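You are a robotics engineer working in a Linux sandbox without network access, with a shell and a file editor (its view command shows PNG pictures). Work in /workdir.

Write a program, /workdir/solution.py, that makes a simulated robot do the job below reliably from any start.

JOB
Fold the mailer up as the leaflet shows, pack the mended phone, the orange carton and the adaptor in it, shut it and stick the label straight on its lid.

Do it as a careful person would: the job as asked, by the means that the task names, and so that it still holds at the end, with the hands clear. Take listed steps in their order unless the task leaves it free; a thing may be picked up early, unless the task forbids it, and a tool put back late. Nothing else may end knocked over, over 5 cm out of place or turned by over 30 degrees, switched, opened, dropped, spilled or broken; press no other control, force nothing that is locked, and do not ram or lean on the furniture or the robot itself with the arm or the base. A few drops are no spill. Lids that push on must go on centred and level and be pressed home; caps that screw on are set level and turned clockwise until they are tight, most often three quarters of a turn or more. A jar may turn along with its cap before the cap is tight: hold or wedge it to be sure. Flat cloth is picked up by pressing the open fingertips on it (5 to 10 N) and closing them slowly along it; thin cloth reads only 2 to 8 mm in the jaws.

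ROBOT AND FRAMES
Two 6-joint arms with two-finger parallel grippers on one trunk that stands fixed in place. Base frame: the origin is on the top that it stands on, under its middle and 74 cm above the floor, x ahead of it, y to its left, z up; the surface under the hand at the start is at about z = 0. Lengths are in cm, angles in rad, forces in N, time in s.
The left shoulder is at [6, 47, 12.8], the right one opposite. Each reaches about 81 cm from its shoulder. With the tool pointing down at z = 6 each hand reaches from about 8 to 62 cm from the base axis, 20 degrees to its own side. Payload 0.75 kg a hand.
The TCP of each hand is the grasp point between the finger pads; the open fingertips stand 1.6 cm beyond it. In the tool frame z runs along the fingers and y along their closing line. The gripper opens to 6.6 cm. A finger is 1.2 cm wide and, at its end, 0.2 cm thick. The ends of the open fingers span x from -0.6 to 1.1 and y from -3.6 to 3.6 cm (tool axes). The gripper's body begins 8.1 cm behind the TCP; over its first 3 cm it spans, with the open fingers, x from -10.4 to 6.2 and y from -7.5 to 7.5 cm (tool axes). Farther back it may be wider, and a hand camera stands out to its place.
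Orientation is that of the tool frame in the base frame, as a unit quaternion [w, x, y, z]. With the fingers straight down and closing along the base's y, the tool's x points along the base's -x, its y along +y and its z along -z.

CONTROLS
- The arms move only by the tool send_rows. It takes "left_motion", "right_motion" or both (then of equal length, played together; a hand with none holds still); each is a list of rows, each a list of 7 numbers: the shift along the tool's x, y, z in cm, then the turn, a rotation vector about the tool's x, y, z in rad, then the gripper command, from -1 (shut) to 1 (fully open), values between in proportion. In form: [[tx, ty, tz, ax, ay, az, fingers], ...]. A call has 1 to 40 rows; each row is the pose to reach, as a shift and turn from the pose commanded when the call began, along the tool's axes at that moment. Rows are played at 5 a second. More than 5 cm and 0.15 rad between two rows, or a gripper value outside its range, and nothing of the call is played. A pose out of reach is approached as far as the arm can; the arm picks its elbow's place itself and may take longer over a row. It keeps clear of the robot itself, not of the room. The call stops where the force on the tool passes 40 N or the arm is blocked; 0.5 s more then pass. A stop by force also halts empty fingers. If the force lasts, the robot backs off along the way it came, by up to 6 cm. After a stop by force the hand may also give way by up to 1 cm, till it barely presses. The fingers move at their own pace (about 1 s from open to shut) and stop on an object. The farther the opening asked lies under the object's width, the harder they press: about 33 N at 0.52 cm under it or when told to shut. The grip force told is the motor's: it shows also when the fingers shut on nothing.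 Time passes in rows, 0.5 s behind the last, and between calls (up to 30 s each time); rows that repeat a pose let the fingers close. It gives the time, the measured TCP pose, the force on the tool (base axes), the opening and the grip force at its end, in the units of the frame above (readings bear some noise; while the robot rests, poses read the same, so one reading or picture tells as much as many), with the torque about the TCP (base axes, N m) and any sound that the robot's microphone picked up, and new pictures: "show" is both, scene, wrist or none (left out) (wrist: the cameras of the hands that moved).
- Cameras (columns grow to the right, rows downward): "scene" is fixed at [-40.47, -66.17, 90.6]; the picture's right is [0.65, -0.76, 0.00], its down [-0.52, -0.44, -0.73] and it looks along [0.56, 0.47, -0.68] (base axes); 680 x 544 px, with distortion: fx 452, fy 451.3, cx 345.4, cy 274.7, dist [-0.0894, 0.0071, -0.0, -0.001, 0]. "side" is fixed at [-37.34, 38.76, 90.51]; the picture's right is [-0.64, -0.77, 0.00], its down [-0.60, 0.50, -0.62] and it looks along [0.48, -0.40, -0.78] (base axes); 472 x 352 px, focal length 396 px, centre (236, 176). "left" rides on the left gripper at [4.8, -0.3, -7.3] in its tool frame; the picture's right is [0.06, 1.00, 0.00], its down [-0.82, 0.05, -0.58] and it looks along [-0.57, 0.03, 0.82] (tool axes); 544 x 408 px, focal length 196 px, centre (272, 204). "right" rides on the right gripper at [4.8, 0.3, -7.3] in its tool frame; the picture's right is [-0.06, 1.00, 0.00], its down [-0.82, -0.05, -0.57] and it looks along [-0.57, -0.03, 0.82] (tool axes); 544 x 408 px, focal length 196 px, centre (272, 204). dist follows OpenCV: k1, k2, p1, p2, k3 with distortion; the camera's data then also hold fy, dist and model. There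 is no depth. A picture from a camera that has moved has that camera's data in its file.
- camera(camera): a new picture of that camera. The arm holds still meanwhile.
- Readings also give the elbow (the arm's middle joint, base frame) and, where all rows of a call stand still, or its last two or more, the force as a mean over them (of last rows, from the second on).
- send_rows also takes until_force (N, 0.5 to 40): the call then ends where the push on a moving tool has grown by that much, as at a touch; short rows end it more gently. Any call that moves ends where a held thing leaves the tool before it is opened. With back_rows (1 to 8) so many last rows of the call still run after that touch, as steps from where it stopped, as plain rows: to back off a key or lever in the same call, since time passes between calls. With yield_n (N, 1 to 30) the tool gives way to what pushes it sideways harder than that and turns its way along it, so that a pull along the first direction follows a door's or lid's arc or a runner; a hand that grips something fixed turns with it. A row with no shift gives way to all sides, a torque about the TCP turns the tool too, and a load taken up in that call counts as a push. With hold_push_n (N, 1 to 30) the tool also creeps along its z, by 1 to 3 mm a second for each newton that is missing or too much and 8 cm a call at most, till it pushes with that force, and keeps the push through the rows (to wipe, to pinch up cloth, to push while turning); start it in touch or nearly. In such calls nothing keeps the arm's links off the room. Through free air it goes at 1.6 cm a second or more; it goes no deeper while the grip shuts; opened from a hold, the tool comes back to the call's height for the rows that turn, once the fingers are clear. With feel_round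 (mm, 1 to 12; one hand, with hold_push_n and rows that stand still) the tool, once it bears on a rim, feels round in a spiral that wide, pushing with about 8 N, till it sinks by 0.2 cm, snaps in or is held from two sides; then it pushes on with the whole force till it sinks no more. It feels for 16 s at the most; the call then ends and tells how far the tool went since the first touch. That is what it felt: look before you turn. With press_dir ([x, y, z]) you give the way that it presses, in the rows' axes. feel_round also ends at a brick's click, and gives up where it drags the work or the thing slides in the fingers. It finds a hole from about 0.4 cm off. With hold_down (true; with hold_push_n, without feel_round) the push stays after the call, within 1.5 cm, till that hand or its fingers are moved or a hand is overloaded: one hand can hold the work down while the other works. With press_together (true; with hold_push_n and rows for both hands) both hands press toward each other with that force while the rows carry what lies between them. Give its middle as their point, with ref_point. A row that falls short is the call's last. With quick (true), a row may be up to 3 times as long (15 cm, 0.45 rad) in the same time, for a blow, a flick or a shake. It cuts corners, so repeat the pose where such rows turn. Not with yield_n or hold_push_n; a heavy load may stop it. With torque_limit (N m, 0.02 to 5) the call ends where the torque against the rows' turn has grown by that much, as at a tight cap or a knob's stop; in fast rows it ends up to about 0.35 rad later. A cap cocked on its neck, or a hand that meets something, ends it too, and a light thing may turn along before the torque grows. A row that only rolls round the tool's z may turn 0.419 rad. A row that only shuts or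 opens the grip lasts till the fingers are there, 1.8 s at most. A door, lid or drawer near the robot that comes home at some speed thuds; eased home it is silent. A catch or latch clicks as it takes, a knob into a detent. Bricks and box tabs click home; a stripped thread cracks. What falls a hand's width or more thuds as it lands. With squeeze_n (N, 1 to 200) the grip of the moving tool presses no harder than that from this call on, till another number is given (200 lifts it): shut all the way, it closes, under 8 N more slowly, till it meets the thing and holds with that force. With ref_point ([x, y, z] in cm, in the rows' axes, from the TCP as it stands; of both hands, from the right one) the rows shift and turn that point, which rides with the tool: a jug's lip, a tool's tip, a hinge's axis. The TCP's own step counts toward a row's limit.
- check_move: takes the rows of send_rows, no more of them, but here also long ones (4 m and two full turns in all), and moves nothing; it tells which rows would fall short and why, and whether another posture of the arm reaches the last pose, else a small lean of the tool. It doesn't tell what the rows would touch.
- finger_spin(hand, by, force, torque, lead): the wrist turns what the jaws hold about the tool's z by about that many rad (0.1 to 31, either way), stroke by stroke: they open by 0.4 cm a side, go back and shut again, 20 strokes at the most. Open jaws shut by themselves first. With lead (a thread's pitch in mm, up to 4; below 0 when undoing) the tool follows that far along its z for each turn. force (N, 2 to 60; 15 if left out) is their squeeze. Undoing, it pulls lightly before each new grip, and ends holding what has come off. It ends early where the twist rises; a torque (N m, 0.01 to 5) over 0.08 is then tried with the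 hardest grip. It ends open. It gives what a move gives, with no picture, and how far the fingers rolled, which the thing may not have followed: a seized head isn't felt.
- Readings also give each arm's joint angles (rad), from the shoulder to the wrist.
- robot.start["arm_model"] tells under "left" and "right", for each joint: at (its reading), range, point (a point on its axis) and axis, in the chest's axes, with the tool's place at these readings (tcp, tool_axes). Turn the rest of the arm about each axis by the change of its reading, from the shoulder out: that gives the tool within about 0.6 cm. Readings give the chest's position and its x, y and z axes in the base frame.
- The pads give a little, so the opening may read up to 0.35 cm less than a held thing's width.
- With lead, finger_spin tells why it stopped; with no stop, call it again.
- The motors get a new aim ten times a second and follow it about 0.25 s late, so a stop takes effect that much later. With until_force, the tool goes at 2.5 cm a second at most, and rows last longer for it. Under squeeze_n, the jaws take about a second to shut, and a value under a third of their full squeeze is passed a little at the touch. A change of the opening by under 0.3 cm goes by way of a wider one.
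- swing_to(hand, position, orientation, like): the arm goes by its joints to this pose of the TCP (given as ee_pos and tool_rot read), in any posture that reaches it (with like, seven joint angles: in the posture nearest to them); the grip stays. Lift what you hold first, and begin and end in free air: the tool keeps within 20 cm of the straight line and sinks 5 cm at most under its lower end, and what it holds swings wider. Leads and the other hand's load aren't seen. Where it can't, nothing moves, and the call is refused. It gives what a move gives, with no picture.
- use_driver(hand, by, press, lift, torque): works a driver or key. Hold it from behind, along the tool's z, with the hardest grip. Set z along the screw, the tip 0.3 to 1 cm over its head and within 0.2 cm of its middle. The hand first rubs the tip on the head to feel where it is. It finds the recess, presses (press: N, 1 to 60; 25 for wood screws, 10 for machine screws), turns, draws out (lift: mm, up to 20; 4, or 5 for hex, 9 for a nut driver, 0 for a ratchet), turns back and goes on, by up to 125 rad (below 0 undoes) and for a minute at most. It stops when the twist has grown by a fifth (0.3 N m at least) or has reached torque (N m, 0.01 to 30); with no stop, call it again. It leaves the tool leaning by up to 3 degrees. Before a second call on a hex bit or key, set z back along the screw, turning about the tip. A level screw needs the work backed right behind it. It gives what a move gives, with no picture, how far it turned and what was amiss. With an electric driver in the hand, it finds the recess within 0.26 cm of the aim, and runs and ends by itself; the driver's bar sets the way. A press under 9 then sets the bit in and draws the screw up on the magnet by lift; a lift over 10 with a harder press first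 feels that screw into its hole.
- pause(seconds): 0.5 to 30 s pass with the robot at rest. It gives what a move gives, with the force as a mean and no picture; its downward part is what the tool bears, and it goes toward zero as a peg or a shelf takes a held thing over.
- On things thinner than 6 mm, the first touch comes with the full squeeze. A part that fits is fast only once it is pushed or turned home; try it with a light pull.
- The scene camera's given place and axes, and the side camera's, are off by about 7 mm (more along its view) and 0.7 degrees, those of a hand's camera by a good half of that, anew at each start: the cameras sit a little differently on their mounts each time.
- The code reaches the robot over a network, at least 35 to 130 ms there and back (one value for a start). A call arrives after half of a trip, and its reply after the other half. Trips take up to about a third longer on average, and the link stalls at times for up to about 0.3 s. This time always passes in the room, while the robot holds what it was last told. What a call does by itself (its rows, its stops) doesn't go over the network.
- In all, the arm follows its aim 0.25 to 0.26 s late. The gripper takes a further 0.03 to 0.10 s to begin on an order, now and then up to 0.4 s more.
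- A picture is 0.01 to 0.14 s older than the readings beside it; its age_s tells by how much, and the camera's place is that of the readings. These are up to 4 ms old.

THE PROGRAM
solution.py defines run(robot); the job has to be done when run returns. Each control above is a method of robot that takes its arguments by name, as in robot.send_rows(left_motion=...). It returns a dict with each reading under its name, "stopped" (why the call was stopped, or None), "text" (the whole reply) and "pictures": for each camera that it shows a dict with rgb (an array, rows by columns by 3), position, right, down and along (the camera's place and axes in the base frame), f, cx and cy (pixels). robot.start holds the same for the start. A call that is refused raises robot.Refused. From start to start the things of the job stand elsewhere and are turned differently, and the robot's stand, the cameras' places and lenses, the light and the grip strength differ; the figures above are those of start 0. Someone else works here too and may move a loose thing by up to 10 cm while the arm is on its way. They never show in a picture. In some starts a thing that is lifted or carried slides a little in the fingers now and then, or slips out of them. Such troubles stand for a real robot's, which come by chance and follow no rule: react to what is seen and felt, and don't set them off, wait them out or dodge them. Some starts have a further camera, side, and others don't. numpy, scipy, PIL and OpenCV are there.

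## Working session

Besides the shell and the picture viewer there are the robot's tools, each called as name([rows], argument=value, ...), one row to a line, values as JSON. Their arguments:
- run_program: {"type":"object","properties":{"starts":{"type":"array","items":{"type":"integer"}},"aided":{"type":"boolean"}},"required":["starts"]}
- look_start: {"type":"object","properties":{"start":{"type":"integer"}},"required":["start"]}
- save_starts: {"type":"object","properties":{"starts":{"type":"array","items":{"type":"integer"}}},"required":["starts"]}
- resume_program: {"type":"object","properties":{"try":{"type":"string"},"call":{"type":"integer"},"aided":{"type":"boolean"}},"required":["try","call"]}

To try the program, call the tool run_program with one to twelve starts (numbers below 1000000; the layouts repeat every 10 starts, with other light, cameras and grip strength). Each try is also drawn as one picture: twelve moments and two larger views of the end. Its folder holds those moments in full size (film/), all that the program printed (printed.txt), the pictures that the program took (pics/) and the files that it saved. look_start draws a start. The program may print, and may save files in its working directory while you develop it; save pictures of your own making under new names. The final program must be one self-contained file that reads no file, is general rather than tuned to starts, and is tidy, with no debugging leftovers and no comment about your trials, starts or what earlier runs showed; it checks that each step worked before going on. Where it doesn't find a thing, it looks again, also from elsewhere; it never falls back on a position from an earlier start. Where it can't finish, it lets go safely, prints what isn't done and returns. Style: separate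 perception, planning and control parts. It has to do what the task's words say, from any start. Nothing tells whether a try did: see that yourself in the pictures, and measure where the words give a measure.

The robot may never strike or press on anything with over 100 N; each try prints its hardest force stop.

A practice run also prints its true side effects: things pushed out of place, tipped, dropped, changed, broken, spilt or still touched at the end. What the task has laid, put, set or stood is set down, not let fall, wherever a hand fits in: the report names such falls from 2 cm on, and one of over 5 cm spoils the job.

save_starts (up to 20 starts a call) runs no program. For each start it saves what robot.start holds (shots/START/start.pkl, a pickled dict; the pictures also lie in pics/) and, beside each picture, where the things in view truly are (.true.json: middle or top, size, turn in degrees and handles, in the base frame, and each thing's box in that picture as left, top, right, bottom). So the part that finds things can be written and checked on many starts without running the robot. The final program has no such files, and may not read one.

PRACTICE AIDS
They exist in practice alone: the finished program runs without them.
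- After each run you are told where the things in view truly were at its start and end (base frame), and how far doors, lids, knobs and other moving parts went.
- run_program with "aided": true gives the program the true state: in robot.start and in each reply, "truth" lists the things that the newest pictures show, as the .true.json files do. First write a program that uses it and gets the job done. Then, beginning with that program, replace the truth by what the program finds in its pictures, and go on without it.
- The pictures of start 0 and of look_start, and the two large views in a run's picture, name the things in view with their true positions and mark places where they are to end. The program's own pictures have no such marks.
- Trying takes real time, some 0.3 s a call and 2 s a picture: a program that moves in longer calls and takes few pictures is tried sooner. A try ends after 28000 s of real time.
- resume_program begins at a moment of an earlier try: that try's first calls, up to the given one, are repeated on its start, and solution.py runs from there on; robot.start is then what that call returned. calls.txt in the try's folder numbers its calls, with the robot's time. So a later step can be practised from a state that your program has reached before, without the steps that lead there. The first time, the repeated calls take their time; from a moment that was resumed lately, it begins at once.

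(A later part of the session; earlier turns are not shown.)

```bash
cd /workdir && cat src/50_job.py
```

```text
# =============================================================================
# The job
# =============================================================================

BASE_FRAME = Pose()


class Worker:
    """Looks, moves and holds, with what is known of the table kept up to date."""

    def __init__(self, robot):
        self.rig = Rig(robot)
        self.left, self.right = self.rig.hands["left"], self.rig.hands["right"]
        self.mailer, self.blocks, self.label = Mailer(), {}, None
        self.holder = None

    # -- looking --

    def observe(self, **expected):
        """Updates the mailer's pose and shape; `expected` are the angles that the last move should have left."""
        self.mailer.track(self.rig.look_all(), expected)

    def angle(self, panel):
        return self.mailer.angles.get(panel, 0.0)

    # -- moving --

    def other(self, hand):
        return self.left if hand is self.right else self.right

    def room(self, hand, but=None):
        return Room({name: block for name, block in self.blocks.items() if name != but},
                    self.mailer.pose, self.mailer.angles, [self.other(hand).balls()])

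    def go(self, hand, *waypoints, speed=8.0, frame=None):
        """Straight through waypoints, which are in the mailer's frame unless another is given."""
        frame = frame or self.mailer.pose
        self.rig.play({hand: hand.line([(frame @ pose, gap) for pose, gap in waypoints], speed)})

    def travel(self, hand, waypoint, frame=None, but=None):
        """Through free air, round whatever is in the way."""
        tip, gap = (frame or self.mailer.pose) @ waypoint[0], waypoint[1]
        joints = posture(hand.model, tip)
        route = joints is not None and plan_route(hand.model, hand.wanted, joints, max(gap, hand.opening),
                                                  self.room(hand, but), hand.load)
        if not route:
            raise Failed(f"the {hand.name} hand has no way to {tip.p.round(1)}")
        self.rig.play({hand: hand.through(route, gap, 22)})
        if not hand.aim_known:
            self.rig.swing(hand, tip)

    def stay(self, hand, gap=None, push=None, rows=2):
        """Changes the opening or the force with which the hand pushes, without moving it."""
        hand.push = hand.push if push is None else push
        self.go(hand, *[(hand.goal, hand.gap if gap is None else gap)] * rows, frame=BASE_FRAME)

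    def draw_back(self, hand, distance, rise=0.0):
        """Stops pushing, rises a little and backs away along the fingers."""
        hand.push = np.zeros(3)
        start = raised((hand.goal, hand.gap), rise)
        self.go(hand, start, backed(start, distance), speed=12, frame=BASE_FRAME)

    def park(self, hand):
        pose, gap = hand.moves.parked()
        self.travel(hand, (pose, 0 if len(hand.load) else gap), BASE_FRAME)

    # -- holding the mailer --

    def press(self, hand, waypoint, force=12):
        """Sets the fingertips on a spot and keeps pushing down."""
        pose, gap = waypoint
        corner = np.abs(pose.R[2, :2]) @ (FINGER_HALF_WIDTH, FINGER_END + gap / 2)
        self.travel(hand, backed(raised(waypoint, 1.8), 1.8))
        self.go(hand, raised(waypoint, corner + 0.5), speed=15)
        self.go(hand, raised(waypoint, corner - 0.15), speed=3)
        self.stay(hand, push=-force * EZ)

    def hold_wall(self, hand):
        """This hand pinches the front wall and holds it upright; then the other one lets go."""
        if self.holder is not hand:
            angle = self.angle("front")
            self.travel(hand, hand.moves.round_front_wall(angle, 9, 3))
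            self.go(hand, hand.moves.round_front_wall(angle, gap=3))
            self.stay(hand, gap=0, rows=3)
            if not 0.1 < hand.opening < 0.7:
                raise Failed("the front wall is not in the fingers")
            self.let_go_of_wall()
            self.holder = hand
        self.lean_wall(87)

    def lean_wall(self, angle, force=10):
        self.holder.push = self.mailer.pose.R @ vec(3 * (angle > 90), 0, -force)
        self.go(self.holder, *[self.holder.moves.round_front_wall(angle)] * 2)

    def let_go_of_wall(self):
        hand, self.holder = self.holder, None
        if hand:
            self.stay(hand, push=np.zeros(3), rows=1)
            self.stay(hand, gap=3, rows=1)
            self.draw_back(hand, 4.5)

    def stand_back(self, keep_hold):
        """Takes the hands away from the work after something went wrong."""
        for hand in sorted(self.rig.hands.values(), key=lambda hand: hand is self.holder):
            if hand is self.holder and keep_hold and 0.1 < hand.opening < 0.7:
                continue
            if hand is self.holder:
                self.holder = None
            for move in (lambda: self.stay(hand, hand.gap if len(hand.load) else max(hand.gap, hand.opening + 1), np.zeros(3)),
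                         lambda: self.draw_back(hand, 5, 0.5), lambda: self.park(hand)):
                try:
                    move()
                except Failed as trouble:
                    print(f"While standing back: {trouble}.")

    def attempt(self, title, step, done, tries=4):
        """Does a step until its check passes."""
        for attempt in range(tries):
            try:
                step()
                if done():
                    return
                print(f"{title}: not yet as it should be.")
            except Failed as trouble:
                print(f"{title}: {trouble}.")
            self.stand_back(keep_hold=attempt < 2)
            self.mailer.search(self.rig.look_all())
            if done():
                return
        raise Failed(f"{tries} tries did not do it")


class Job(Worker):
    """The steps of the job."""

    def __init__(self, robot):
        super().__init__(robot)
        self.phases = work_phases()
        self.calibrated, self.places, self.packed, self.clicked = False, {}, set(), set()
        self.carried, self.labelled = None, False

    def steps(self):
        """(title, action, check) in the order of the work."""
        left, right, angle = self.left, self.right, self.angle

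        def side(hand):
            s = hand.moves.suffix
            return [(f"turn the {hand.name} {wall} ear in", partial(self.fold_ear, hand, wall),
                     lambda name=wall + "ear" + s: angle(name) > 80) for wall in ("back", "front")] + [
                (f"roll the {hand.name} side over", partial(self.roll_side, hand),
                 lambda: hand in self.clicked and angle("outer" + s) > 80)]

        def wing(hand):
            return (f"fold the {hand.name} wing", partial(self.fold_wing, hand), lambda: angle("wing" + hand.moves.suffix) > 85)

        def place(phase, move):
            return f"bring the mailer to its place for the {phase}", partial(move, phase), partial(self.in_place, phase)

        return [("find the mailer and the things", self.survey, lambda: self.calibrated and len(self.blocks) == 4),
                place("walls", self.drag_blank),
                ("lift the front edge", self.lift_front_edge, lambda: angle("back") > 8 or angle("front") > 15),
                ("crease the front wall", self.crease_front_wall, lambda: angle("front") > 15),
                ("fold the back wall", self.fold_back_wall, lambda: angle("back") > 60),
                ("fold the front wall", self.fold_front_wall, lambda: angle("front") > 60),
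                ("prop the back wall", self.prop_back_wall, lambda: angle("backearR") < -35),
                *side(left), place("second side", partial(self.shift_mailer, left)), *side(right),
                wing(right), wing(left),
                ("fold the tuck flap", self.fold_tuck, lambda: angle("tuck") > 45),
                place("packing", partial(self.shift_mailer, right)),
                *[(f"pack the {name}", partial(self.pack, name), lambda name=name: name in self.packed) for name in ITEMS],
                ("shut the lid", self.shut_lid, lambda: angle("back") + angle("lid") > 174),
                ("stick the label on", self.stick_label, lambda: self.labelled)]

    # -- finding things --

    def survey(self):
        for hand in self.rig.hands.values():
            self.rig.swing(hand, hand.moves.parked()[0])
        if not self.calibrated:
            self.calibrate()
        self.find_label()
        self.find_items(list(ITEMS))

    def calibrate(self):
        """Finds the flat blank, and uses it to measure the errors of the arms and the cameras."""
        blank, _ = find_blank(self.rig.look_all())
        calibration = Calibration({name: hand.model for name, hand in self.rig.hands.items()}, blank)
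        centre = Pose((np.clip(blank.p[0], 18, 28), np.clip(blank.p[1], -10, 5), 0))
        for hand in self.rig.hands.values():
            views = []
            for waypoint in hand.moves.over_blank():
                self.go(hand, waypoint, speed=20, frame=centre)
                views.append(self.rig.look(hand.name))
            self.go(hand, raised((hand.goal, hand.gap), 10), hand.moves.parked(), speed=20, frame=BASE_FRAME)
            if not calibration.add_hand(hand.name, views):
                raise Failed(f"the {hand.name} camera's pictures do not fit the blank")
        for name in self.rig.fixed_cameras:
            self.rig.fixed_cameras[name] = calibration.fixed_camera(self.rig.look(name))
        self.mailer.pose, self.calibrated = calibration.blank, True

    def lookout_views(self, hand):
        """Pictures from ever more places."""
        views = [self.rig.look(name) for name in self.rig.fixed_cameras]
        for waypoint in hand.moves.lookouts():
            self.travel(hand, waypoint, BASE_FRAME)
            views.append(self.rig.look(hand.name))
            yield views

    def find_items(self, names):
        for views in self.lookout_views(self.left):
            found = {name: locate_item(name, views) for name in names}
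            self.blocks.update({name: block for name, block in found.items() if block})
            names = [name for name in names if not found[name]]
            if not names:
                return
        raise Failed(f"the {names[0]} is nowhere to be seen")

    def find_label(self):
        for views in self.lookout_views(self.right):
            if self.note_label(locate_label(views)):
                return
        raise Failed("the label is nowhere to be seen")

    def note_label(self, label):
        if label:
            self.label = label
            self.blocks["feeder"] = Block.standing(*(label @ vec(FEEDER_BEHIND_LABEL - 1.2, 0, 0))[:2], label.yaw, FEEDER + (2.4, 0, 0))
        return label

    # -- bringing the mailer to where it is worked on --

    def in_place(self, phase):
        if phase not in self.places:
            return False
        off = self.mailer.pose.minus(self.places[phase])
        return np.linalg.norm(off[:2]) < 1.8 and abs(np.degrees(off[5])) < 5

    def drag_blank(self, phase):
        """Clears the way, and draws the flat blank along with a hand in the notch on either side."""
        fixed = Room({"feeder": self.blocks["feeder"]})
        places = {name: choose_place(self.rig.hands, each, fixed) for name, each in self.phases.items()}
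        self.places[phase] = places[phase]
        route = slide_route(self.mailer.pose, places[phase], {}, fixed)
        taken = np.vstack([swept_balls(places[name], *each[1:]) for name, each in self.phases.items()]
                          + [swept_balls(pose, {}, {"left": [self.left.moves.in_notch()]}) for pose in [self.mailer.pose] + route])
        for name in ITEMS:
            if (self.blocks[name].distances(taken[:, :3]) - taken[:, 3]).min() < 1.5:
                spot = free_spot(self.left, name, taken, self.room(self.left, but=name))
                self.pick(name)
                self.set_down(spot)
        hands = self.rig.hands.values()
        for hand in hands:
            self.travel(hand, hand.moves.in_notch(2, 5))
        self.observe()

        def both(waypoints, speed):
            self.rig.play({hand: hand.line(waypoints(hand), speed) for hand in hands})

        def in_notch(hand, place, slack, z):
            return place @ hand.moves.in_notch(slack, z)[0], 0

        start = self.mailer.pose
        both(lambda hand: [in_notch(hand, start, 1.2, 1)], 12)
        both(lambda hand: [in_notch(hand, start, 1.2, -0.3)], 3)
        floor = {hand: hand.tip.p[2] - 0.05 for hand in hands}
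        route = slide_route(start, places[phase], {}, fixed)
        both(lambda hand: [in_notch(hand, start, slack, floor[hand]) for slack in (0.6, 0, -0.6)]
             + [in_notch(hand, place, -0.6, floor[hand]) for place in route], 15)
        both(lambda hand: [in_notch(hand, places[phase], 0.6, 0.5), in_notch(hand, places[phase], 1, 8)], 8)
        self.mailer.pose = places[phase]
        self.observe()

    def shift_mailer(self, hand, phase):
        """Slides the mailer along by its front wall."""
        room = Room({name: block for name, block in self.blocks.items() if name not in self.packed})
        self.places[phase] = place = choose_place(self.rig.hands, self.phases[phase], room)
        self.hold_wall(hand)
        self.park(self.other(hand))
        self.stay(hand, push=np.zeros(3), rows=1)
        self.observe(front=87)
        grip = self.mailer.pose.inv() @ hand.goal
        route = slide_route(self.mailer.pose, place, self.mailer.angles, room)
        self.go(hand, *[(pose @ grip, 0) for pose in route], speed=6, frame=BASE_FRAME)
        self.mailer.pose = place
        self.observe()

    # -- folding --

    def lift_front_edge(self):
        """With the back wall held down, a finger's pad on the cut front edge tips the blank up about the back crease."""
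        hand, edge = self.right, self.right.moves.before_edge
        self.press(self.left, self.left.moves.on_back_wall())
        self.travel(hand, edge(1.5, 4))
        self.observe()

        def offset():
            u, _, z = (self.mailer.pose.inv() @ hand.tip).p - edge(0, 0)[0].p
            return -u, z

        for top in (30, 54):
            self.go(hand, edge(1.5, 4), edge(0.9, 0.7), speed=15)
            self.go(hand, edge(0.9, -0.4), speed=3)
            floor = offset()[1]
            self.go(hand, edge(-1.45, floor - 0.1), speed=2)
            touch = offset()[0]
            self.go(hand, *[edge(touch - (1.8 if angle < 32 else 0.7), floor, angle) for angle in range(6, top + 1, 6)], speed=10)
            self.go(hand, *[edge(touch + 0.2 * k, floor, top * (1 - k / 8)) for k in range(1, 5)], edge(1.5, floor, 0.35 * top), speed=10)
        self.observe(base=15, back=15)

    def crease_front_wall(self):
        """Bends the front wall just so far that a finger gets under it again once the base lies flat."""
        hand, moves = self.right, self.right.moves
        self.travel(hand, moves.at_front(-15, 6))
        self.go(hand, moves.at_front(-14.5, 0.7), moves.at_front(-12, 0.7), speed=10)
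        self.draw_back(self.left, 5, 2)
        self.press(self.left, self.left.moves.on_base())
        self.mailer.angles["base"] = 0
        self.go(hand, *map(moves.behind_front_wall, np.linspace(8, 68, 5)))
        self.go(hand, *map(moves.behind_front_wall, np.linspace(68, 15, 4)), moves.at_front(-15.5, 2), moves.at_front(-15.5, 8), speed=12)
        self.observe(base=0, front=30, back=15)

    def fold_back_wall(self):
        """Pressing the base down lifts the lid; a hand gets under its wing and folds the back wall far over."""
        hand, moves = self.left, self.left.moves
        self.draw_back(hand, 6, 2)
        self.travel(hand, moves.under_wing(3, 6))
        self.observe(base=self.angle("back"))
        self.press(self.right, self.right.moves.on_base_from_front())
        self.observe(base=0)
        self.go(hand, moves.under_wing(3), moves.under_wing())
        self.go(hand, *[moves.behind_back_wall(*row) for row in BACK_WALL_UP])
        self.rig.wait(2)
        self.go(hand, *[moves.behind_back_wall(*row) for row in BACK_WALL_RELEASE])
        self.go(hand, (hand.goal.shifted(self.mailer.pose.R @ vec(3, 14, 4)), 0), speed=12, frame=BASE_FRAME)
        self.observe(back=72)

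    def fold_front_wall(self):
        hand, moves = self.right, self.right.moves
        self.draw_back(hand, 2, 2)
        self.travel(hand, moves.at_front(-15.5, 5))
        self.observe()
        self.press(self.left, self.left.moves.on_base_at_back())
        self.observe(base=0)
        self.go(hand, moves.at_front(-15, 3), moves.at_front(-14.5, 0.6), moves.at_front(-12.3, 0.6), speed=10)
        self.go(hand, *map(moves.behind_front_wall, np.linspace(8, 135, 10)))
        self.draw_back(self.left, 9, 2)
        self.go(hand, *map(moves.behind_front_wall, np.linspace(135, 165, 4)))
        self.go(hand, *map(moves.behind_front_wall, np.linspace(165, 60, 7)), moves.at_front(-12, 10), speed=12)
        self.observe(front=74)

    def prop_back_wall(self):
        """Bends the right back ear backwards: it then stands on the table and keeps the back wall upright."""
        hand, round_ear = self.right, self.right.moves.round_back_ear
        self.shift_mailer(self.left, "walls")
        self.lean_wall(87)
        self.travel(hand, backed(round_ear(self.angle("back"), self.angle("backearR"), 3), 5))
        self.observe(front=87)
        wall, ear = self.angle("back"), self.angle("backearR")
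        self.go(hand, backed(round_ear(wall, ear, 3), 4), round_ear(wall, ear, 3))
        self.stay(hand, gap=0, rows=3)
        self.go(hand, *[round_ear(92, angle) for angle in np.linspace(ear, -102, 8)], speed=10)
        self.rig.wait(8)
        self.go(hand, *[round_ear(90, angle) for angle in np.linspace(-102, -60, 4)], round_ear(90, -60, 3),
                backed(round_ear(88, -60, 3), 4.5), backed(round_ear(88, -30, 3), 6), backed(round_ear(88, 0, 3), 8), speed=10)
        self.observe(back=84, backearR=-58)

    def fold_ear(self, hand, wall):
        name = wall + "ear" + hand.moves.suffix
        self.hold_wall(self.other(hand))
        for stroke in EAR_STROKES[wall]:
            ear, top = partial(hand.moves.behind_ear, wall, stroke), stroke[-1][0]
            if self.angle(name) > 0.55 * top - 10 and top < 150:
                continue
            self.travel(hand, ear(self.angle(name) - 20))
            self.go(hand, *map(ear, np.linspace(self.angle(name) - 20, top, 14)), speed=10)
            self.rig.wait(1.5)
            self.go(hand, *map(ear, np.linspace(top, 0.55 * top - 20, 7)), speed=12)
            self.draw_back(hand, 3)
            self.observe(**{name: 0.53 * top})

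    def roll_side(self, hand):
        """Raises a side, curls its inner wall down over the ears, and presses its tabs in."""
        self.hold_wall(self.other(hand))
        self.get_under_side(hand)
        self.raise_side(hand)
        self.curl_side(hand)
        self.press_tabs(hand)

    def get_under_side(self, hand):
        """The other hand lifts the front. A slide to the right meanwhile swings the propping ear out further."""
        moves, holder = hand.moves, self.other(hand)
        slide = vec(-0.5, -1.5, 0) * (not self.clicked)
        self.travel(hand, moves.under_side(26.5, 4))
        self.stay(holder, push=np.zeros(3), rows=1)
        grip = (self.mailer.pose.inv() @ holder.tip).shifted(slide)
        self.go(holder, (grip.shifted((0.4, 0, 3.2)), 0))
        self.mailer.pose = self.mailer.pose @ Pose(slide)
        self.go(hand, moves.under_side(26, 0.3), moves.under_side(24, 0.3))
        self.go(holder, (grip.shifted(-slide), 0))
        self.stay(holder, push=-10 * EZ)
        self.observe()

    def raise_side(self, hand):
        moves, s = hand.moves, hand.moves.suffix
        lean = 88 if self.clicked else 95
        self.lean_wall(lean)
        self.observe(front=min(lean, 92))
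        self.go(hand, *[moves.raising_side(*row) for row in SIDE_UP])
        self.go(hand, *[moves.curling_side(*row) for row in SIDE_OVER], speed=6)
        self.lean_wall(88, 16)
        self.observe(**{"front": 88, "outer" + s: 90, "top" + s: 47, "inner" + s: 11})

    def curl_side(self, hand):
        moves, s = hand.moves, hand.moves.suffix
        self.go(hand, *[moves.curling_side(*row) for row in SIDE_DOWN], moves.astride_side(-0.5, 2.5, 12, 3.6),
                moves.astride_side(3, 3.2, 45, 3.6), speed=5)
        self.observe(**{"top" + s: 78, "inner" + s: 73})

    def press_tabs(self, hand):
        """The fingers hold the inner wall's tabs over their slots while the gripper's body presses them in."""
        moves, s, clicks = hand.moves, hand.moves.suffix, self.rig.clicks
        self.go(hand, *[moves.astride_side(3, 3.2, 45, gap) for gap in (2.2, 1.1, 1.1)], moves.astride_side(3, 2.2, 45, 1.1), speed=3)
        hand.push_depth = 10
        for force in (12, 24):
            self.stay(hand, push=-force * EZ, rows=3)
        hand.push_depth = 0
        if self.rig.clicks > clicks:
            self.clicked.add(hand)
        self.stay(hand, 3, np.zeros(3))
        self.draw_back(hand, 9, 1)
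        self.observe(**{"top" + s: 85, "inner" + s: 95})

    def fold_wing(self, hand):
        name, wing = "wing" + hand.moves.suffix, hand.moves.behind_wing
        self.hold_wall(self.other(hand))
        first = wing(self.angle(name) - 28, self.angle("lid") + self.angle("back") - 86)
        self.travel(hand, first)
        self.go(hand, *map(wing, np.linspace(self.angle(name) - 20, 176, 22)), wing(176, -18))
        self.rig.wait(2)
        self.go(hand, *[wing(angle, 0) for angle in np.linspace(176, 65, 7)], speed=12)
        self.draw_back(hand, 3)
        self.observe(**{name: 92})

    def fold_tuck(self):
        hand, round_tuck = self.left, self.left.moves.round_tuck
        self.hold_wall(self.right)
        self.travel(hand, backed(round_tuck(self.angle("lid"), self.angle("tuck"), 4), 5))
        self.observe()
        lid, tuck = self.angle("lid") + self.angle("back") - 85, self.angle("tuck")
        self.go(hand, round_tuck(lid, tuck, 4))
        self.stay(hand, gap=0, rows=3)
        self.go(hand, *[round_tuck(*row) for row in np.linspace((lid, tuck), (-5, 114), 9)])
        self.go(hand, *[round_tuck(*row) for row in np.linspace((-5, 114), (-2, 62), 5)], round_tuck(-2, 62, 4),
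                backed(round_tuck(-2, 62, 4), 5))
        self.observe(tuck=59)

    # -- packing --

    def pick(self, name):
        """Takes a thing from the table, after a last look from right above it."""
        hand = self.left
        if self.carried:
            return
        for _ in range(6):
            block = self.blocks[name]
            grasp = grasp_for(hand, block, self.room(hand, but=name))
            if grasp is None:
                self.nudge(name)
                continue
            self.travel(hand, (grasp.shifted(6 * EZ), FULL_OPENING), BASE_FRAME)
            seen = locate_item(name, [self.rig.look(hand.name)], block)
            if seen is None:
                self.find_items([name])
                continue
            self.blocks[name] = seen
            grasp = grasp_for(hand, seen, self.room(hand, but=name))
            if grasp and np.linalg.norm(grasp.minus(hand.goal)[[0, 1, 5]] * (1, 1, 5)) < 1.5:
                break
        else:
            raise Failed(f"the hand finds no way to take the {name}")
        self.go(hand, (grasp.shifted(3.5 * EZ), FULL_OPENING), (grasp, FULL_OPENING), speed=6, frame=BASE_FRAME)
        self.stay(hand, gap=0, rows=3)
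        if abs(hand.opening - ITEMS[name][1] + 0.15) > 0.5:
            raise Failed(f"the {name} is not in the fingers")
        self.carried, block = name, self.blocks.pop(name)
        hand.load = Block(hand.tip.inv() @ block.pose, block.size).balls()
        self.go(hand, (grasp.shifted(4 * EZ), 0), frame=BASE_FRAME)

    def nudge(self, name):
        """Pushes a thing out from where the hand cannot take it."""
        hand, block = self.left, self.blocks[name]
        out = unit((block.pose.p - hand.chain.points[0]) * [1, 1, 0])
        way = block.pose.R[:, 0] * np.sign(block.pose.R[:, 0] @ out)
        start = Pose((*(block.pose.p - way * (block.size[0] / 2 + 1.3))[:2], 0.5), turn(np.cross(EZ, out), 22) @ tool_axes(-EZ, -out))
        self.travel(hand, (start.shifted(9 * EZ), 0), BASE_FRAME)
        self.go(hand, (start, 0), (start.shifted(10 * way), 0), speed=6, frame=BASE_FRAME)
        self.go(hand, (start.shifted(9.5 * way), 0), (start.shifted(9 * way + 8 * EZ), 0), frame=BASE_FRAME)
        self.find_items([name])

    def release(self, gap):
        self.left.load, self.carried = NO_LOAD, None
        self.stay(self.left, gap=gap, rows=3)

    def set_down(self, spot):
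        hand, name = self.left, self.carried
        tip = grasp_for(hand, spot, self.room(hand))
        self.travel(hand, (tip.shifted(4 * EZ), 0), BASE_FRAME)
        self.go(hand, (tip.shifted(0.8 * EZ), 0), frame=BASE_FRAME)
        self.go(hand, (tip.shifted(-0.1 * EZ), 0), speed=3, frame=BASE_FRAME)
        self.release(FULL_OPENING)
        self.blocks[name] = spot
        self.draw_back(hand, 6)

    def pack(self, name):
        hand, way = self.left, partial(self.left.moves.packing, name)
        self.let_go_of_wall()
        if not self.packed:
            self.park(self.right)
        self.pick(name)
        self.travel(hand, (way(0), 0))
        self.observe()
        self.go(hand, (way(1), 0), (way(2), 0), speed=6)
        self.go(hand, (way(3), 0), speed=3)
        clear = -0.3 * EX * (name == "phone")
        gap = ITEMS[name][1] + 0.6
        hand.load = NO_LOAD
        self.go(hand, (way(3).shifted(clear), gap))
        self.release(gap)
        self.go(hand, (way(2).shifted(1.3 * clear + 0.8 * EZ), gap), (way(1), 3), (way(0), 3))
        self.observe()
        self.packed.add(name)

    # -- shutting and labelling --

    def shut_lid(self):
        """The open fingers straddle the crease of lid and tuck flap, and lead the flap in behind the front wall."""
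        hand, moves = self.left, self.left.moves
        first = moves.astride_lid(180 - self.angle("back") - self.angle("lid"), self.angle("tuck"), *LID_DOWN[0][2:])
        self.travel(hand, opened(backed(first, 4), 6))
        self.observe()
        self.go(hand, first, speed=6)
        self.go(hand, *[moves.astride_lid(*row) for a, b in zip(LID_DOWN, LID_DOWN[1:]) for row in np.linspace(a, b, 4)[1:]], speed=6)
        self.go(hand, *[moves.on_lid(*row) for row in LID_HOME], speed=5)
        self.stay(hand, push=-12 * EZ, rows=3)
        self.draw_back(hand, 8, 2)
        self.observe(back=90, lid=90, tuck=88)

    def take_label(self):
        """The front finger flips the label's overhanging end up, and the fingers pinch it."""
        hand = self.right
        at = partial(hand.moves.with_label, elevation=78)
        self.travel(hand, at(-5.2, 5, gap=FULL_OPENING), self.label)
        if not self.note_label(locate_label([self.rig.look(hand.name)], self.label)):
            raise Failed("the label is not where it was")
        self.go(hand, at(-5.3, 3, gap=FULL_OPENING), at(-5.3, -0.9, gap=FULL_OPENING), speed=4, frame=self.label)
        self.go(hand, *[at(x, z, gap=FULL_OPENING) for x, z in ((-4.6, -0.9), (-4.2, -0.5), (-3.8, 0.2), (-3.2, 0.7), (-2.6, 1))],
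                *[at(-2.6, 1, gap=gap) for gap in (3, 1, 0, 0, 0)], speed=3, frame=self.label)
        self.go(hand, *[at(x, z) for x, z in ((-2, 3), (-1, 5), (1, 7), (2, 10), (2, 14))], speed=3, frame=self.label)
        hand.load = ball_row((0, 0, 1), (0, 0, 6), 3, 4)

    def stick_label(self):
        """Lays the far end on the lid first; the other hand dabs it down while this one lets go."""
        hand, helper = self.right, self.left
        self.park(helper)
        self.take_label()

        def at(u, z, gap=0):
            return hand.moves.with_label(u, LID_TOP + z, 42, gap)

        self.travel(hand, at(-1.6, 8))
        self.travel(helper, helper.moves.dabbing(2.5, 2, 7))
        self.observe()
        hand.load = NO_LOAD
        self.go(hand, *[at(4.5 - 8.2 * cosd(angle), 8.2 * sind(angle)) for angle in (42, 36, 25, 12, 5)], speed=3)
        self.dab(2.5, 0)
        self.go(hand, at(-3.7, 0.7, 2), at(-3.7, 0.7, 2), at(-4.6, 0.7, 2), at(-5.6, 0.9, 2), at(-8, 2, 2), speed=3)
        self.go(hand, at(-8, 8, 2))
        self.park(hand)
        for u, v in ((0, 0), (-3.3, 2), (-3.3, -2), (0.5, -2), (3.8, -2), (3.8, 2), (0.5, 2)):
            self.dab(u, v)
        self.draw_back(helper, 8, 2)
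        self.observe()
        self.labelled = True

    def dab(self, u, v):
        hand, moves = self.left, self.left.moves
        hand.push = np.zeros(3)
        self.go(hand, raised((self.mailer.pose.inv() @ hand.goal, 0), 1.2), moves.dabbing(u, v, 1.5))
        self.go(hand, moves.dabbing(u, v, 0.25), speed=3)
        self.stay(hand, push=-8 * EZ)


def run(robot):
    job = Job(robot)
    steps = job.steps()
    for number, step in enumerate(steps):
        try:
            job.attempt(*step)
        except Failed as trouble:
            print(f"Given up, as {trouble}. Not done: {'; '.join(title for title, *_ in steps[number:])}.")
            break
    else:
        print("The mailer is folded, packed, shut and labelled.")
    job.stand_back(keep_hold=False)
```

```bash
cd /workdir && cat src/20_vision.py src/25_track.py
```

```text
# =============================================================================
# Perception
# =============================================================================

CARD_OVER_TABLE = 0.36  # in log(green / red)


class View:
    """A picture with its lens, its camera's pose and a few colour measures."""

    def __init__(self, picture, name):
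        self.name, self.rgb = name, picture["rgb"]
        self.joints = self.opening = self.arms = None
        axes = np.array([picture["right"], picture["down"], picture["along"]], float).T
        self.pose = Pose(picture["position"], Rotation.from_matrix(axes).as_matrix())
        self.focal = vec(picture["f"], picture.get("fy", picture["f"]))
        self.centre = vec(picture["cx"], picture["cy"]) - 0.5
        self.dist = None if picture.get("dist") is None else np.array(picture["dist"], float)
        smooth = cv2.GaussianBlur(self.rgb.astype(np.float32), (0, 0), 0.7) + 4
        self.red = smooth[..., 0]
        self.green = np.log(smooth[..., 1] / self.red)
        self.blue = np.log(smooth[..., 2] / self.red)

    def project(self, points, pose=None):
        pose = pose or self.pose
        local = (np.asarray(points, float) - pose.p) @ pose.R
        x = local[..., :2] / np.maximum(local[..., 2:], 0.3)
        if self.dist is not None:
            k1, k2, p1, p2, k3 = self.dist
            r2 = np.minimum((x * x).sum(-1, keepdims=True), 2.0)
            x = (x * (1 + k1 * r2 + k2 * r2 ** 2 + k3 * r2 ** 3)
                 + 2 * x[..., :1] * x[..., 1:] * [p1, p2] + (r2 + 2 * x * x) * [p2, p1])
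        return x * self.focal + self.centre

    def depth(self, points, pose=None):
        pose = pose or self.pose
        return (np.asarray(points, float) - pose.p) @ pose.R[:, 2]

    def normals(self, points, along, outward, pose=None):
        """Pixels of edge points, and the edges' outward normals in the picture."""
        pixels = self.project(points, pose)
        tangent = self.project(points + 0.05 * along, pose) - pixels
        tangent /= np.linalg.norm(tangent, axis=1, keepdims=True) + 1e-9
        normal = np.c_[tangent[:, 1], -tangent[:, 0]]
        side = ((self.project(points + 0.05 * outward, pose) - pixels) * normal).sum(1)
        return pixels, normal * np.sign(side)[:, None]


def sample(image, pixels, outside=np.nan):
    return map_coordinates(image, [pixels[..., 1], pixels[..., 0]], order=1, cval=outside)


def best_step(response, offsets):
    """For each row of edge responses: the strongest one's offset, and its strength."""
    rows = np.arange(len(response))
    liking = np.exp(-0.5 * (offsets / offsets[-1]) ** 2)
    k = np.clip((response * liking).argmax(1), 1, len(offsets) - 2)
    a, b, c = response[rows, k - 1], response[rows, k], response[rows, k + 1]
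    fraction = np.clip(0.5 * (a - c) / np.minimum(a - 2 * b + c, -1e-6), -1, 1)
    return offsets[k] + fraction * (offsets[1] - offsets[0]), b


def robust_fit(residuals, x, noise, prior_information, rounds=4):
    """Gauss-Newton with outliers played down and a zero-mean prior on x."""
    for _ in range(rounds):
        r, jac = jacobian(residuals, x)
        weight = 0.25 / noise ** 2 / (1 + (r / (2 * noise)) ** 2) ** 2
        information = jac.T @ (jac * weight[:, None])
        x = x - np.linalg.solve(information + prior_information, jac.T @ (weight * r) + prior_information @ x)
    return x, information, residuals(x)


# ---- the hand camera's mount, from the fingers that it sees ----

def finger_edges(opening):
    """Points on the fingers' outlines in the TCP frame, with the edges' directions and outsides."""
    rows = []
    for s in (1, -1):
        inner, outer = opening / 2 + 0.05, opening / 2 + FINGER_END
        rows += [((x, s * inner, 0), (1, 0, 0), (0, -s, 1)) for x in np.linspace(-0.25, 0.25, 5)]
        for start, along, outward, length in (((-0.5, s * inner, 0), (-0.306, s * 0.073, -1), (-1, -s, 0), 3.5),
                                              ((0.5, s * outer, 0), (0.233, s * 0.343, -1), (1, s * 0.3, 0.5), 2.5)):
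            rows += [(start + t * vec(*along), along, outward) for t in np.linspace(0.4, length, 10)]
    points, along, outward = (np.array(column, float) for column in zip(*rows))
    return TIP @ points, along, outward


def fit_mount(views, mount):
    """The mount's error, from pictures taken with the fingers open."""
    view = views[0]
    red = np.max([v.red for v in views], axis=0)
    points, along, outward = finger_edges(view.opening)
    prior = np.diag(ArmModel.SPREAD[11:] ** -2.0)
    best = None
    for lead in (0.0, 1.3, -1.3):
        x = np.r_[lead * mount.R[:, 2], 0, 0, 0]
        for reach, noise in ((30, 8), (24, 4), (12, 2), (6, 1), (3, 0.5), (3, 0.3)):
            pixels, normal = view.normals(points, along, outward, mount.nudged(x))
            offsets = np.arange(-reach - 1, reach + 1.1, 0.5)
            profile = sample(red, pixels[:, None] + normal[:, None] * offsets[:, None], 0)
            offset, strength = best_step(profile[:, 4:] - profile[:, :-4], offsets[2:-2])
            found, normal = pixels + normal * offset[:, None], normal * (strength > 20)[:, None]
            x, _, r = robust_fit(lambda d: ((view.project(points, mount.nudged(d)) - found) * normal).sum(1),
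                                 x, noise, prior)
        share = np.mean((np.abs(r) < 0.8) & (strength > 20))
        if best is None or share > best[1]:
            best = x, share
    return best


# ---- the flat blank ----

def top_view(view, centre, half, scale, z):
    """Pixels of the picture that show a square of the plane at height z."""
    ticks = np.arange(-half, half, 1 / scale)
    grid = np.stack(np.broadcast_arrays(centre[0] + ticks[None, :], centre[1] + ticks[:, None], z), -1)
    pixels = view.project(grid)
    pixels[view.depth(grid) < 2] = -10
    return pixels


def table_tone(green):
    """The table's log(green / red), from a mix of table and card pixels."""
    bins = np.arange(-1.0, 0.3, 0.02)
    counts = np.convolve(np.histogram(green, bins)[0], [1, 2, 3, 2, 1], "same").astype(float)
    gap = round(CARD_OVER_TABLE / 0.02)
    return bins[np.argmax(counts[:-gap] * (counts[gap:] + 0.01 * counts.max()))] + 0.01


def find_blank(views):
    """The flat blank's rough pose, by sliding its shape over the table. Also how well it fits."""
    centre, half, scale, size = vec(26, -4), 56, 2, 34
    evidence = 0
    for view in views:
        pixels = top_view(view, centre, half, scale, CARD)
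        green, red = sample(view.green, pixels), sample(view.red, pixels, 0)
        lit = (red > 80) & np.isfinite(green)
        near = lit[(half - 28) * scale:(half + 28) * scale, (half - 28) * scale:(half + 28) * scale]
        if near.sum() < 2000:
            continue
        green = green - table_tone(green[(half - 28) * scale:(half + 28) * scale,
                                         (half - 28) * scale:(half + 28) * scale][near])
        evidence = evidence + lit * ((np.abs(green - CARD_OVER_TABLE) < 0.1) * 1.0 - (np.abs(green) < 0.15))
    best = None
    for yaw in np.arange(-180, 180, 3.0):
        shape = np.zeros((2 * size * scale + 1,) * 2, np.uint8)
        for outline in OUTLINES.values():
            corners = ((flat_pose(size, size, yaw) @ outline)[:, :2] * scale * 16).round().astype(np.int32)
            cv2.fillPoly(shape, [corners], 1, shift=4)
        template = 2.0 * shape - cv2.dilate(shape, np.ones((13, 13)))
        scores = cv2.matchTemplate(np.float32(evidence), np.float32(template), cv2.TM_CCORR)
        _, score, _, place = cv2.minMaxLoc(scores)
        score /= np.abs(template).sum() * len(views)
        if best is None or score > best[1]:
            best = flat_pose(*(centre - half + size + vec(*place) / scale), yaw), score
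    return best


ON_RIM = np.all([beside_panel(name, EDGE_POINTS + 0.7 * EDGE_OUTWARD) > 0 for name in PANELS], axis=0)


def fit_camera_to_blank(view, guess, spread):
    """The camera's pose in the flat blank's frame, the information on it, and the edge points matched."""
    rim, along, outward = EDGE_POINTS[ON_RIM], EDGE_ALONG[ON_RIM], EDGE_OUTWARD[ON_RIM]
    prior = np.diag(np.repeat([spread, spread / 25], 3) ** -2.0)
    x = np.zeros(6)
    for reach, noise in ((36, 10), (24, 6), (16, 3), (8, 1.5), (5, 0.7), (3, 0.4)):
        if reach > 8 + 20 * spread:
            continue
        pose = guess.nudged(x)
        points = rim - np.outer(np.sign(((pose.p - rim) * outward).sum(1)), EZ) * CARD / 2
        pixels, normal = view.normals(points, along, outward, pose)
        offsets = np.arange(-reach - 3, reach + 3.1, 0.5)
        line = pixels[:, None] + normal[:, None] * offsets[:, None]
        green, red = sample(view.green, line), sample(view.red, line, 0)
        drop = green[:, :-12] - green[:, 12:]
        plausible = (red[:, :-12] > 90) & (red[:, 12:] > 70) & (drop > 0.2) & (drop < 0.52)
        offset, strength = best_step(np.where(plausible, green[:, 4:-8] - green[:, 8:-4], 0), offsets[6:-6])
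        good = (strength > 0.1) & (view.depth(points, pose) > 3)
        if good.sum() < 30:
            return guess, np.zeros((6, 6)), 0
        found = pixels + normal * offset[:, None]
        x, information, r = robust_fit(
            lambda d: ((view.project(points[good], guess.nudged(d)) - found[good]) * normal[good]).sum(1),
            x, noise, prior)
    return guess.nudged(x), information, int((np.abs(r) < 1).sum())


class Calibration:
    """Joint estimate of both arms' errors and of the blank's pose, from pictures of the blank."""

    def __init__(self, models, blank):
        self.models, self.blank = models, blank
        self.mounts, self.sightings, self.misfits = {}, [], []

    def add_hand(self, hand, views):
        """Takes in a hand camera's pictures. Tells whether they agree with the estimate."""
        model = self.models[hand]
        error, share = fit_mount(views, model.nominal_mount)
        if share > 0.6:
            self.mounts[hand] = model.values[11:] = error
        for view in views:
            guess = self.blank.inv() @ model.camera(view.joints)
            pose, information, matched = fit_camera_to_blank(view, guess, 1.0 if self.sightings else 2.0)
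            if matched >= 50:
                floor = np.diag(np.repeat([0.04, 0.0015], 3) ** 2)
                whitening = np.linalg.cholesky(np.linalg.inv(np.linalg.inv(information + 1e-3 * np.eye(6)) + floor)).T
                self.sightings.append((hand, view.joints, pose, whitening))
                self.misfits = self.solve()
        good = sum(sighting[0] == hand and misfit < 3 for sighting, misfit in zip(self.sightings, self.misfits))
        return share > 0.6 and good >= len(views) - 1

    def fixed_camera(self, view):
        """A fixed camera's corrected pose."""
        pose, _, _ = fit_camera_to_blank(view, self.blank.inv() @ view.pose, 0.7)
        return self.blank @ pose

    def solve(self):
        """Updates the models and the blank's pose; gives each sighting's misfit in standard deviations."""
        hands = list(self.models)

        def residuals(x):
            values = dict(zip(hands, x[3:].reshape(2, -1)))
            to_blank = flat_pose(*x[:3]).inv()
            seen = [whitening @ (to_blank @ self.models[hand].camera(joints, values[hand])).minus(pose)
                    for hand, joints, pose, whitening in self.sightings]
            mounts = [(values[hand][11:] - error) / np.repeat([0.04, 0.004], 3) for hand, error in self.mounts.items()]
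            return np.concatenate(seen + mounts)

        x = np.r_[self.blank.p[:2], self.blank.yaw, np.concatenate([m.values for m in self.models.values()])]
        prior = np.diag(np.r_[[1e-6] * 3, np.tile(ArmModel.SPREAD ** -2.0, 2)])
        for tolerance in (100, 30, 8, 3, 3):
            r, jac = jacobian(residuals, x)
            weight = 1 / (1 + (r / tolerance) ** 2)
            x = x - np.linalg.solve(jac.T @ (jac * weight[:, None]) + prior, jac.T @ (weight * r) + prior @ x)
        self.blank = flat_pose(*x[:3])
        for hand, values in zip(hands, x[3:].reshape(2, -1)):
            self.models[hand].values = values.copy()
        return np.sqrt((r[:6 * len(self.sightings)].reshape(-1, 6) ** 2).mean(1))



class Mailer:
    def __init__(self):
        self.pose, self.angles = None, {}
```

```bash
cd /workdir && cat src/30_planning.py src/40_control.py
```

```text
# =============================================================================
# Planning: what is in the way, and paths round it
# =============================================================================

def _finger_balls():
    """(x, y, z, radius) of balls that fill a shut finger, in the tip's frame."""
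    rows = [(0, 0.15, -0.4, 0.45), (0, 0.3, -1.2, 0.6)]
    for depth, columns in ((2.2, 2), (3.4, 2), (4.8, 2), (6.4, 3), (8.3, 3)):
        inner, outer = 0.073 * depth, min(0.23 + 0.34 * depth, 2.6)
        radius = (outer - inner) / 2 + 0.2
        for x in np.linspace(-min(0.5 + 0.31 * depth, 2.6) + radius, 0.5 + 0.33 * min(depth, 6.4) - radius, columns):
            rows.append((x, (inner + outer) / 2, -depth, radius))
    return np.array(rows)


FINGER_BALLS = _finger_balls()
BODY_BALLS = np.array([(x, y, -11.2, 1.7) for x in (-0.9, 1.4) for y in np.linspace(-6.1, 6.1, 6)]
                      + [(3.5, 0, -9.9, 1.1), (5.2, 0, -9.7, 1.2)]
                      + [(0, 0, -depth, 3.4) for depth in (13.5, 16.5, 19.5, 22)]
                      + [(-5, 0, -14.3, 2.3), (-8.4, -0.6, -14, 2.4), (-8.4, 0.6, -14, 2.4)])
FINGERTIP_BALLS = 4


def hand_balls(tip, gap):
    """The gripper as balls; the first few are the fingers' ends."""
    finger = FINGER_BALLS + [0, gap / 2, 0, 0]
    balls = np.vstack([np.stack([finger, finger * [1, -1, 1, 1]], 1).reshape(-1, 4), BODY_BALLS])
    return np.c_[tip @ balls[:, :3], balls[:, 3]]


def ball_row(start, end, radius, count):
    return np.c_[np.linspace(start, end, count), np.full(count, radius)]


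NO_LOAD = np.zeros((0, 4))


def arm_balls(model, joints, gap, load=NO_LOAD):
    """The gripper, the forearm and a load (given in the tip's frame) as balls."""
    tcp, points, _ = model.chain.links(joints + model.values[:6])
    foot = model.foot(model.values)
    tip = foot @ tcp @ TIP
    return np.vstack([hand_balls(tip, gap), ball_row(foot @ points[4], foot @ points[2], 3.6, 9)[1:],
                      np.c_[tip @ load[:, :3], load[:, 3]]])


TRUNK_BALLS = np.vstack([ball_row((0, 0, 1), (0, 0, 6), 4.9, 3), ball_row((-1, 0, 10), (-14, 0, 50), 2.8, 16)]
                        + [[(6, 47 * s, 4, 11), (6, 47 * s, 12, 9)] for s in (1, -1)])
# The board behind the table, and the back corners, where the leaflet's stand and the tape are kept.
KEEP_OUT = {"board": Block.standing(69.5, 0, 0, (20, 200, 90)), "tape": Block.standing(55, 42, 0, (13, 30, 5)),
            "leaflet": Block(Pose((39, -50, 0), turn(EY, 30)) @ Pose((8, 0, 15)), (16, 51, 34))}


class Room:
    """What a hand has to keep clear of: blocks, the mailer's panels, the robot and further balls."""

    def __init__(self, blocks, mailer=None, angles=None, balls=()):
        self.blocks, self.balls = {**KEEP_OUT, **blocks}, np.vstack([TRUNK_BALLS, *balls])
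        self.panels = {name: (mailer @ pose).inv() for name, pose in panel_poses(angles).items()} if mailer else {}

    def gaps(self, balls):
        """For each obstacle, how far the nearest of these balls is from it."""
        centres, radii = balls[:, :3], balls[:, 3]
        found = {"table": (centres[:, 2] - radii).min(),
                 "robot": (cdist(centres, self.balls[:, :3]) - radii[:, None] - self.balls[:, 3]).min()}
        for name, block in self.blocks.items():
            found[name] = (block.distances(centres) - radii).min()
        for name, to_panel in self.panels.items():
            local = to_panel @ centres
            found[name] = (np.hypot(beside_panel(name, local), local[:, 2] - CARD / 2) - CARD / 2 - radii).min()
        return found

    def clearance(self, balls, but=()):
        return min(gap for name, gap in self.gaps(balls).items() if name not in but)


def joint_margin(chain, joints):
    """How far the arm is from its joints' limits and from a straight wrist."""
    return min((joints - chain.limits[:, 0]).min(), (chain.limits[:, 1] - joints).min(), abs(joints[4]) - 0.12)


def posture(model, tip):
    """The joint angles for a tip pose with the wrist the usual way round, or None."""
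    chain = model.chain
    waist = chain.home[0] + np.radians(heading(tip.p - chain.points[0]) - heading(chain.tcp.p - chain.points[0]))
    for roll in (0, 2, -2):
        joints = model.joints_for(tip, vec(waist, 0.1, 2.0, 0, 1.0, roll))
        joints[[3, 5]] = wrap(joints[[3, 5]], 2 * np.pi)
        if np.abs(model.tip(joints).minus(tip)).max() < 0.02 and joints[4] > 0:
            return joints if joint_margin(chain, joints) > 0.04 else None
    return None


JOINT_REACH = vec(45, 45, 35, 20, 22, 11)


def plan_route(model, start, goal, gap, room, load=NO_LOAD, margin=1.5):
    """Joint angles that lead from start to goal through free air, or None.

    Two trees grow towards each other. Near its ends the route may be as close
    to things as the ends are themselves.
    """
    def apart(a, b):
        return np.linalg.norm((a - b) * JOINT_REACH, axis=-1)

    ends = [(q, min(room.clearance(arm_balls(model, q, gap, load)) - 0.2, margin)) for q in (start, goal)]

    def free(q):
        needed = min([margin] + [least + 0.1 * apart(q, end) for end, least in ends])
        return joint_margin(model.chain, q) > 0.03 and room.clearance(arm_balls(model, q, gap, load)) >= needed

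    def advance(a, b, limit=np.inf):
        """The farthest free point on the way from a to b."""
        count, last = int(apart(a, b) / 1.2) + 1, a
        for k in range(1, count + 1):
            q = a + (b - a) * k / count
            if k * 1.2 > limit or not free(q):
                return last
            last = q
        return b

    def shorten(route):
        """Leaves out corners, and cuts across those that stay."""
        for cut in (0.5, 0.3, 0.2):
            k = 0
            while k < len(route) - 2:
                far = next((j for j in range(len(route) - 1, k + 1, -1) if advance(route[k], route[j]) is route[j]), k + 1)
                route = route[:k + 1] + route[far:]
                k += 1
            for k in range(len(route) - 2, 0, -1):
                a, b = (route[k] + (route[k + side] - route[k]) * cut for side in (-1, 1))
                if advance(a, b) is b:
                    route = route[:k] + [a, b] + route[k + 1:]
        return route[1:]

    random = np.random.default_rng(0)
    trees = [[[start]], [[goal]]]
    for attempt in range(600):
        grown, other = trees[attempt % 2], trees[1 - attempt % 2]
        target = start if attempt == 0 else start + (goal - start) * random.random() + random.normal(
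            0, 8 + attempt / 20, 6) / JOINT_REACH - [0, 0.1, 0.2, 0, 0, 0]
        branch = min(grown, key=lambda path: apart(path[-1], target))
        branch = branch + [advance(branch[-1], target, 15)]
        grown.append(branch)
        meeting = min(other, key=lambda path: apart(path[-1], branch[-1]))
        reached = advance(meeting[-1], branch[-1])
        if reached is branch[-1]:
            return shorten((branch + meeting[::-1])[::1 if attempt % 2 == 0 else -1])
        other.append(meeting + [reached])
    return None


# =============================================================================
# Control
# =============================================================================

HANDS = {"left": 1, "right": -1}
ROW_TIME = 0.2


def read_pose(reply, hand):
    w, x, y, z = reply[hand + "_tool_rot"]
    return Pose(reply[hand + "_ee_pos"], Rotation.from_quat([x, y, z, w]).as_matrix())


class Hand:
    """One arm: its model, its latest readings, what it was told and what is wanted of it."""

    def __init__(self, start, name):
        self.name, self.side, self.moves = name, HANDS[name], Moves(HANDS[name])
        self.chain = Chain(start, name)
        camera = View(start["pictures"][name], name).pose
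        self.model = ArmModel(self.chain, read_pose(start, name).inv() @ camera)
        self.read(start)
        self.accept_place()
        self.gap, self.load, self.push_depth = self.opening, NO_LOAD, 0.0

    def read(self, reply):
        self.read_tcp = read_pose(reply, self.name)
        self.joints = self.chain.inverse(self.read_tcp, np.array(reply[self.name + "_joint angles"])[JOINTS])
        self.force = vec(*reply[self.name + "_wrist_force"])
        self.opening = reply[self.name + "_opening"]

    def guess_aim(self):
        """After a stop the robot aims at where it stood; from there it has sagged a little."""
        sag, play = self.chain.sag_and_play(self.joints)
        self.aim, self.aim_known = self.chain.forward(self.joints - np.clip(0, sag - play, sag + play)), False

    def accept_place(self):
        self.guess_aim()
        self.wanted, self.lean, self.push = self.joints.copy(), np.zeros(6), np.zeros(3)

    @property
    def tip(self):
        return self.model.tip(self.joints)

    @property
    def goal(self):
        return self.model.tip(self.wanted)

    def balls(self):
        return arm_balls(self.model, self.joints, self.opening, self.load)

    def aim_for(self, joints):
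        """The TCP pose to command so that the joints, with their sag and friction, get to these angles."""
        step = joints - self.wanted
        self.lean = np.where(np.abs(step) > 3e-4, np.sign(step), self.lean)
        self.wanted = joints
        sag, play = self.chain.sag_and_play(joints)
        lead = self.chain.deflection(joints, self.push, self.push_depth)
        self.lean = np.where(np.abs(lead) > 0.2 * play, np.sign(lead), self.lean)
        return self.chain.forward(joints - sag + self.lean * play + lead)

    def solve(self, tip, seed):
        joints, limits = self.model.joints_for(tip, seed), self.chain.limits
        if (np.abs(self.model.tip(joints).minus(tip)).max() > 0.02
                or (joints < limits[:, 0] + 0.04).any() or (joints > limits[:, 1] - 0.04).any()):
            raise Failed(f"the {self.name} hand cannot reach {tip.p.round(1)}")
        return joints

    def line(self, waypoints, speed):
        """Rows (joints, opening) along straight lines through waypoints (tip pose, opening)."""
        rows, pose, joints, gap = [], self.goal, self.wanted, self.gap
        for end, end_gap in waypoints:
            delta = end.minus(pose)
            count = int(max(np.linalg.norm(delta[:3]) / min(speed * ROW_TIME, 3.0), np.linalg.norm(delta[3:]) / 0.1,
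                            abs(end_gap - gap) / 1.4)) + 1
            for k in range(1, count + 1):
                joints = self.solve(pose.nudged(delta * k / count), joints)
                rows.append((joints, gap + (end_gap - gap) * k / count))
            pose, gap = end, end_gap
        return rows

    def through(self, route, gap, speed):
        """Rows along straight lines in joint space."""
        rows, joints = [], self.wanted
        for end in route:
            count = int(np.linalg.norm((end - joints) * JOINT_REACH) / (speed * ROW_TIME)) + 1
            rows += [(joints + (end - joints) * k / count, gap) for k in range(1, count + 1)]
            joints = end
        return rows


class Rig:
    """Both arms, the cameras and the microphone."""

    def __init__(self, robot):
        self.robot = robot
        self.hands = {name: Hand(robot.start, name) for name in HANDS}
        self.fixed_cameras = {name: None for name in robot.start["pictures"] if name not in HANDS}
        self.clicks = 0

    def call(self, control, **arguments):
        try:
            reply = getattr(self.robot, control)(**arguments)
        except self.robot.Refused as refusal:
            raise Failed(f"{control} was refused: {refusal}") from None
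        if control != "camera":
            for hand in self.hands.values():
                hand.read(reply)
        self.clicks += sum(line.count("click") for line in reply["text"].split("\n") if "heard" in line)
        return reply

    def look(self, name):
        view = View(self.call("camera", camera=name)["pictures"][name], name)
        view.arms = np.vstack([hand.balls() for hand in self.hands.values()])
        if name in HANDS:
            hand = self.hands[name]
            view.joints, view.opening, view.pose = hand.joints, hand.opening, hand.model.camera(hand.joints)
        else:
            view.pose = self.fixed_cameras[name] or view.pose
        return view

    def look_all(self):
        return [self.look(name) for name in [*self.fixed_cameras, *self.hands]]

    def wait(self, seconds):
        self.call("pause", seconds=seconds)

    def swing(self, hand, tip):
        """Goes through free air by the joints; this also makes the commanded pose known."""
        joints = hand.model.joints_for(tip, hand.wanted)
        aim = hand.aim_for(joints)
        x, y, z, w = Rotation.from_matrix(aim.R).as_quat().tolist()
        reply = self.call("swing_to", hand=hand.name, position=aim.p.tolist(), orientation=[w, x, y, z],
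                          like=np.insert(joints, 2, 0.0).tolist())
        hand.aim, hand.aim_known = aim, True
        if reply["stopped"]:
            hand.accept_place()
            raise Failed(f"the {hand.name} hand was stopped: {reply['stopped']}")

    def play(self, paths):
        """Plays rows (joints, opening) for one hand or both together."""
        rows, last = [], {hand: hand.aim for hand in paths}
        for k in range(max(len(path) for path in paths.values())):
            row = {hand: path[min(k, len(path) - 1)] for hand, path in paths.items()}
            aims = {hand: hand.aim_for(joints) for hand, (joints, _) in row.items()}
            steps = {hand: aims[hand].minus(last[hand]) for hand in paths}
            parts = int(max(max(np.linalg.norm(d[:3]) / 4.8, np.linalg.norm(d[3:]) / 0.145) for d in steps.values())) + 1
            rows += [{hand: (last[hand].nudged(steps[hand] * i / parts), row[hand][1]) for hand in paths}
                     for i in range(1, parts + 1)]
            last = aims
        try:
            while rows:
                rows = self.send(rows)
        except Failed:
            for hand in paths:
                hand.accept_place()
            raise

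    def send(self, rows):
        """Sends the first of these rows {hand: (aim, opening)} and gives back those that are left."""
        motions = {}
        for hand in rows[0]:
            to_tool, motion = hand.aim.inv(), []
            for row in rows[:40]:
                hand.aim, hand.gap = row[hand]
                step = to_tool @ hand.aim
                motion.append([*step.p.tolist(), *logm(step.R).tolist(), float(np.clip(2 * hand.gap / FULL_OPENING - 1, -1, 1))])
            motions[hand.name + "_motion"] = motion
        reply = self.call("send_rows", **motions)
        if reply["stopped"] and "left the tool" in reply["stopped"] and not any(len(hand.load) for hand in rows[0]):
            # A panel that slides off empty fingers is no reason to stop.
            rows = rows[int(re.search(r"stopped in row (\d+)", reply["text"]).group(1)) - 1:]
            for hand in rows[0]:
                hand.guess_aim()
            return [{hand: (hand.aim.nudged(aim.minus(hand.aim) / 2), gap) for hand, (aim, gap) in rows[0].items()}] + rows
        if reply["stopped"] or "out of reach" in reply["text"]:
            raise Failed(f"a move ended early: {reply['stopped'] or 'out of reach'}")
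        return rows[40:]
```

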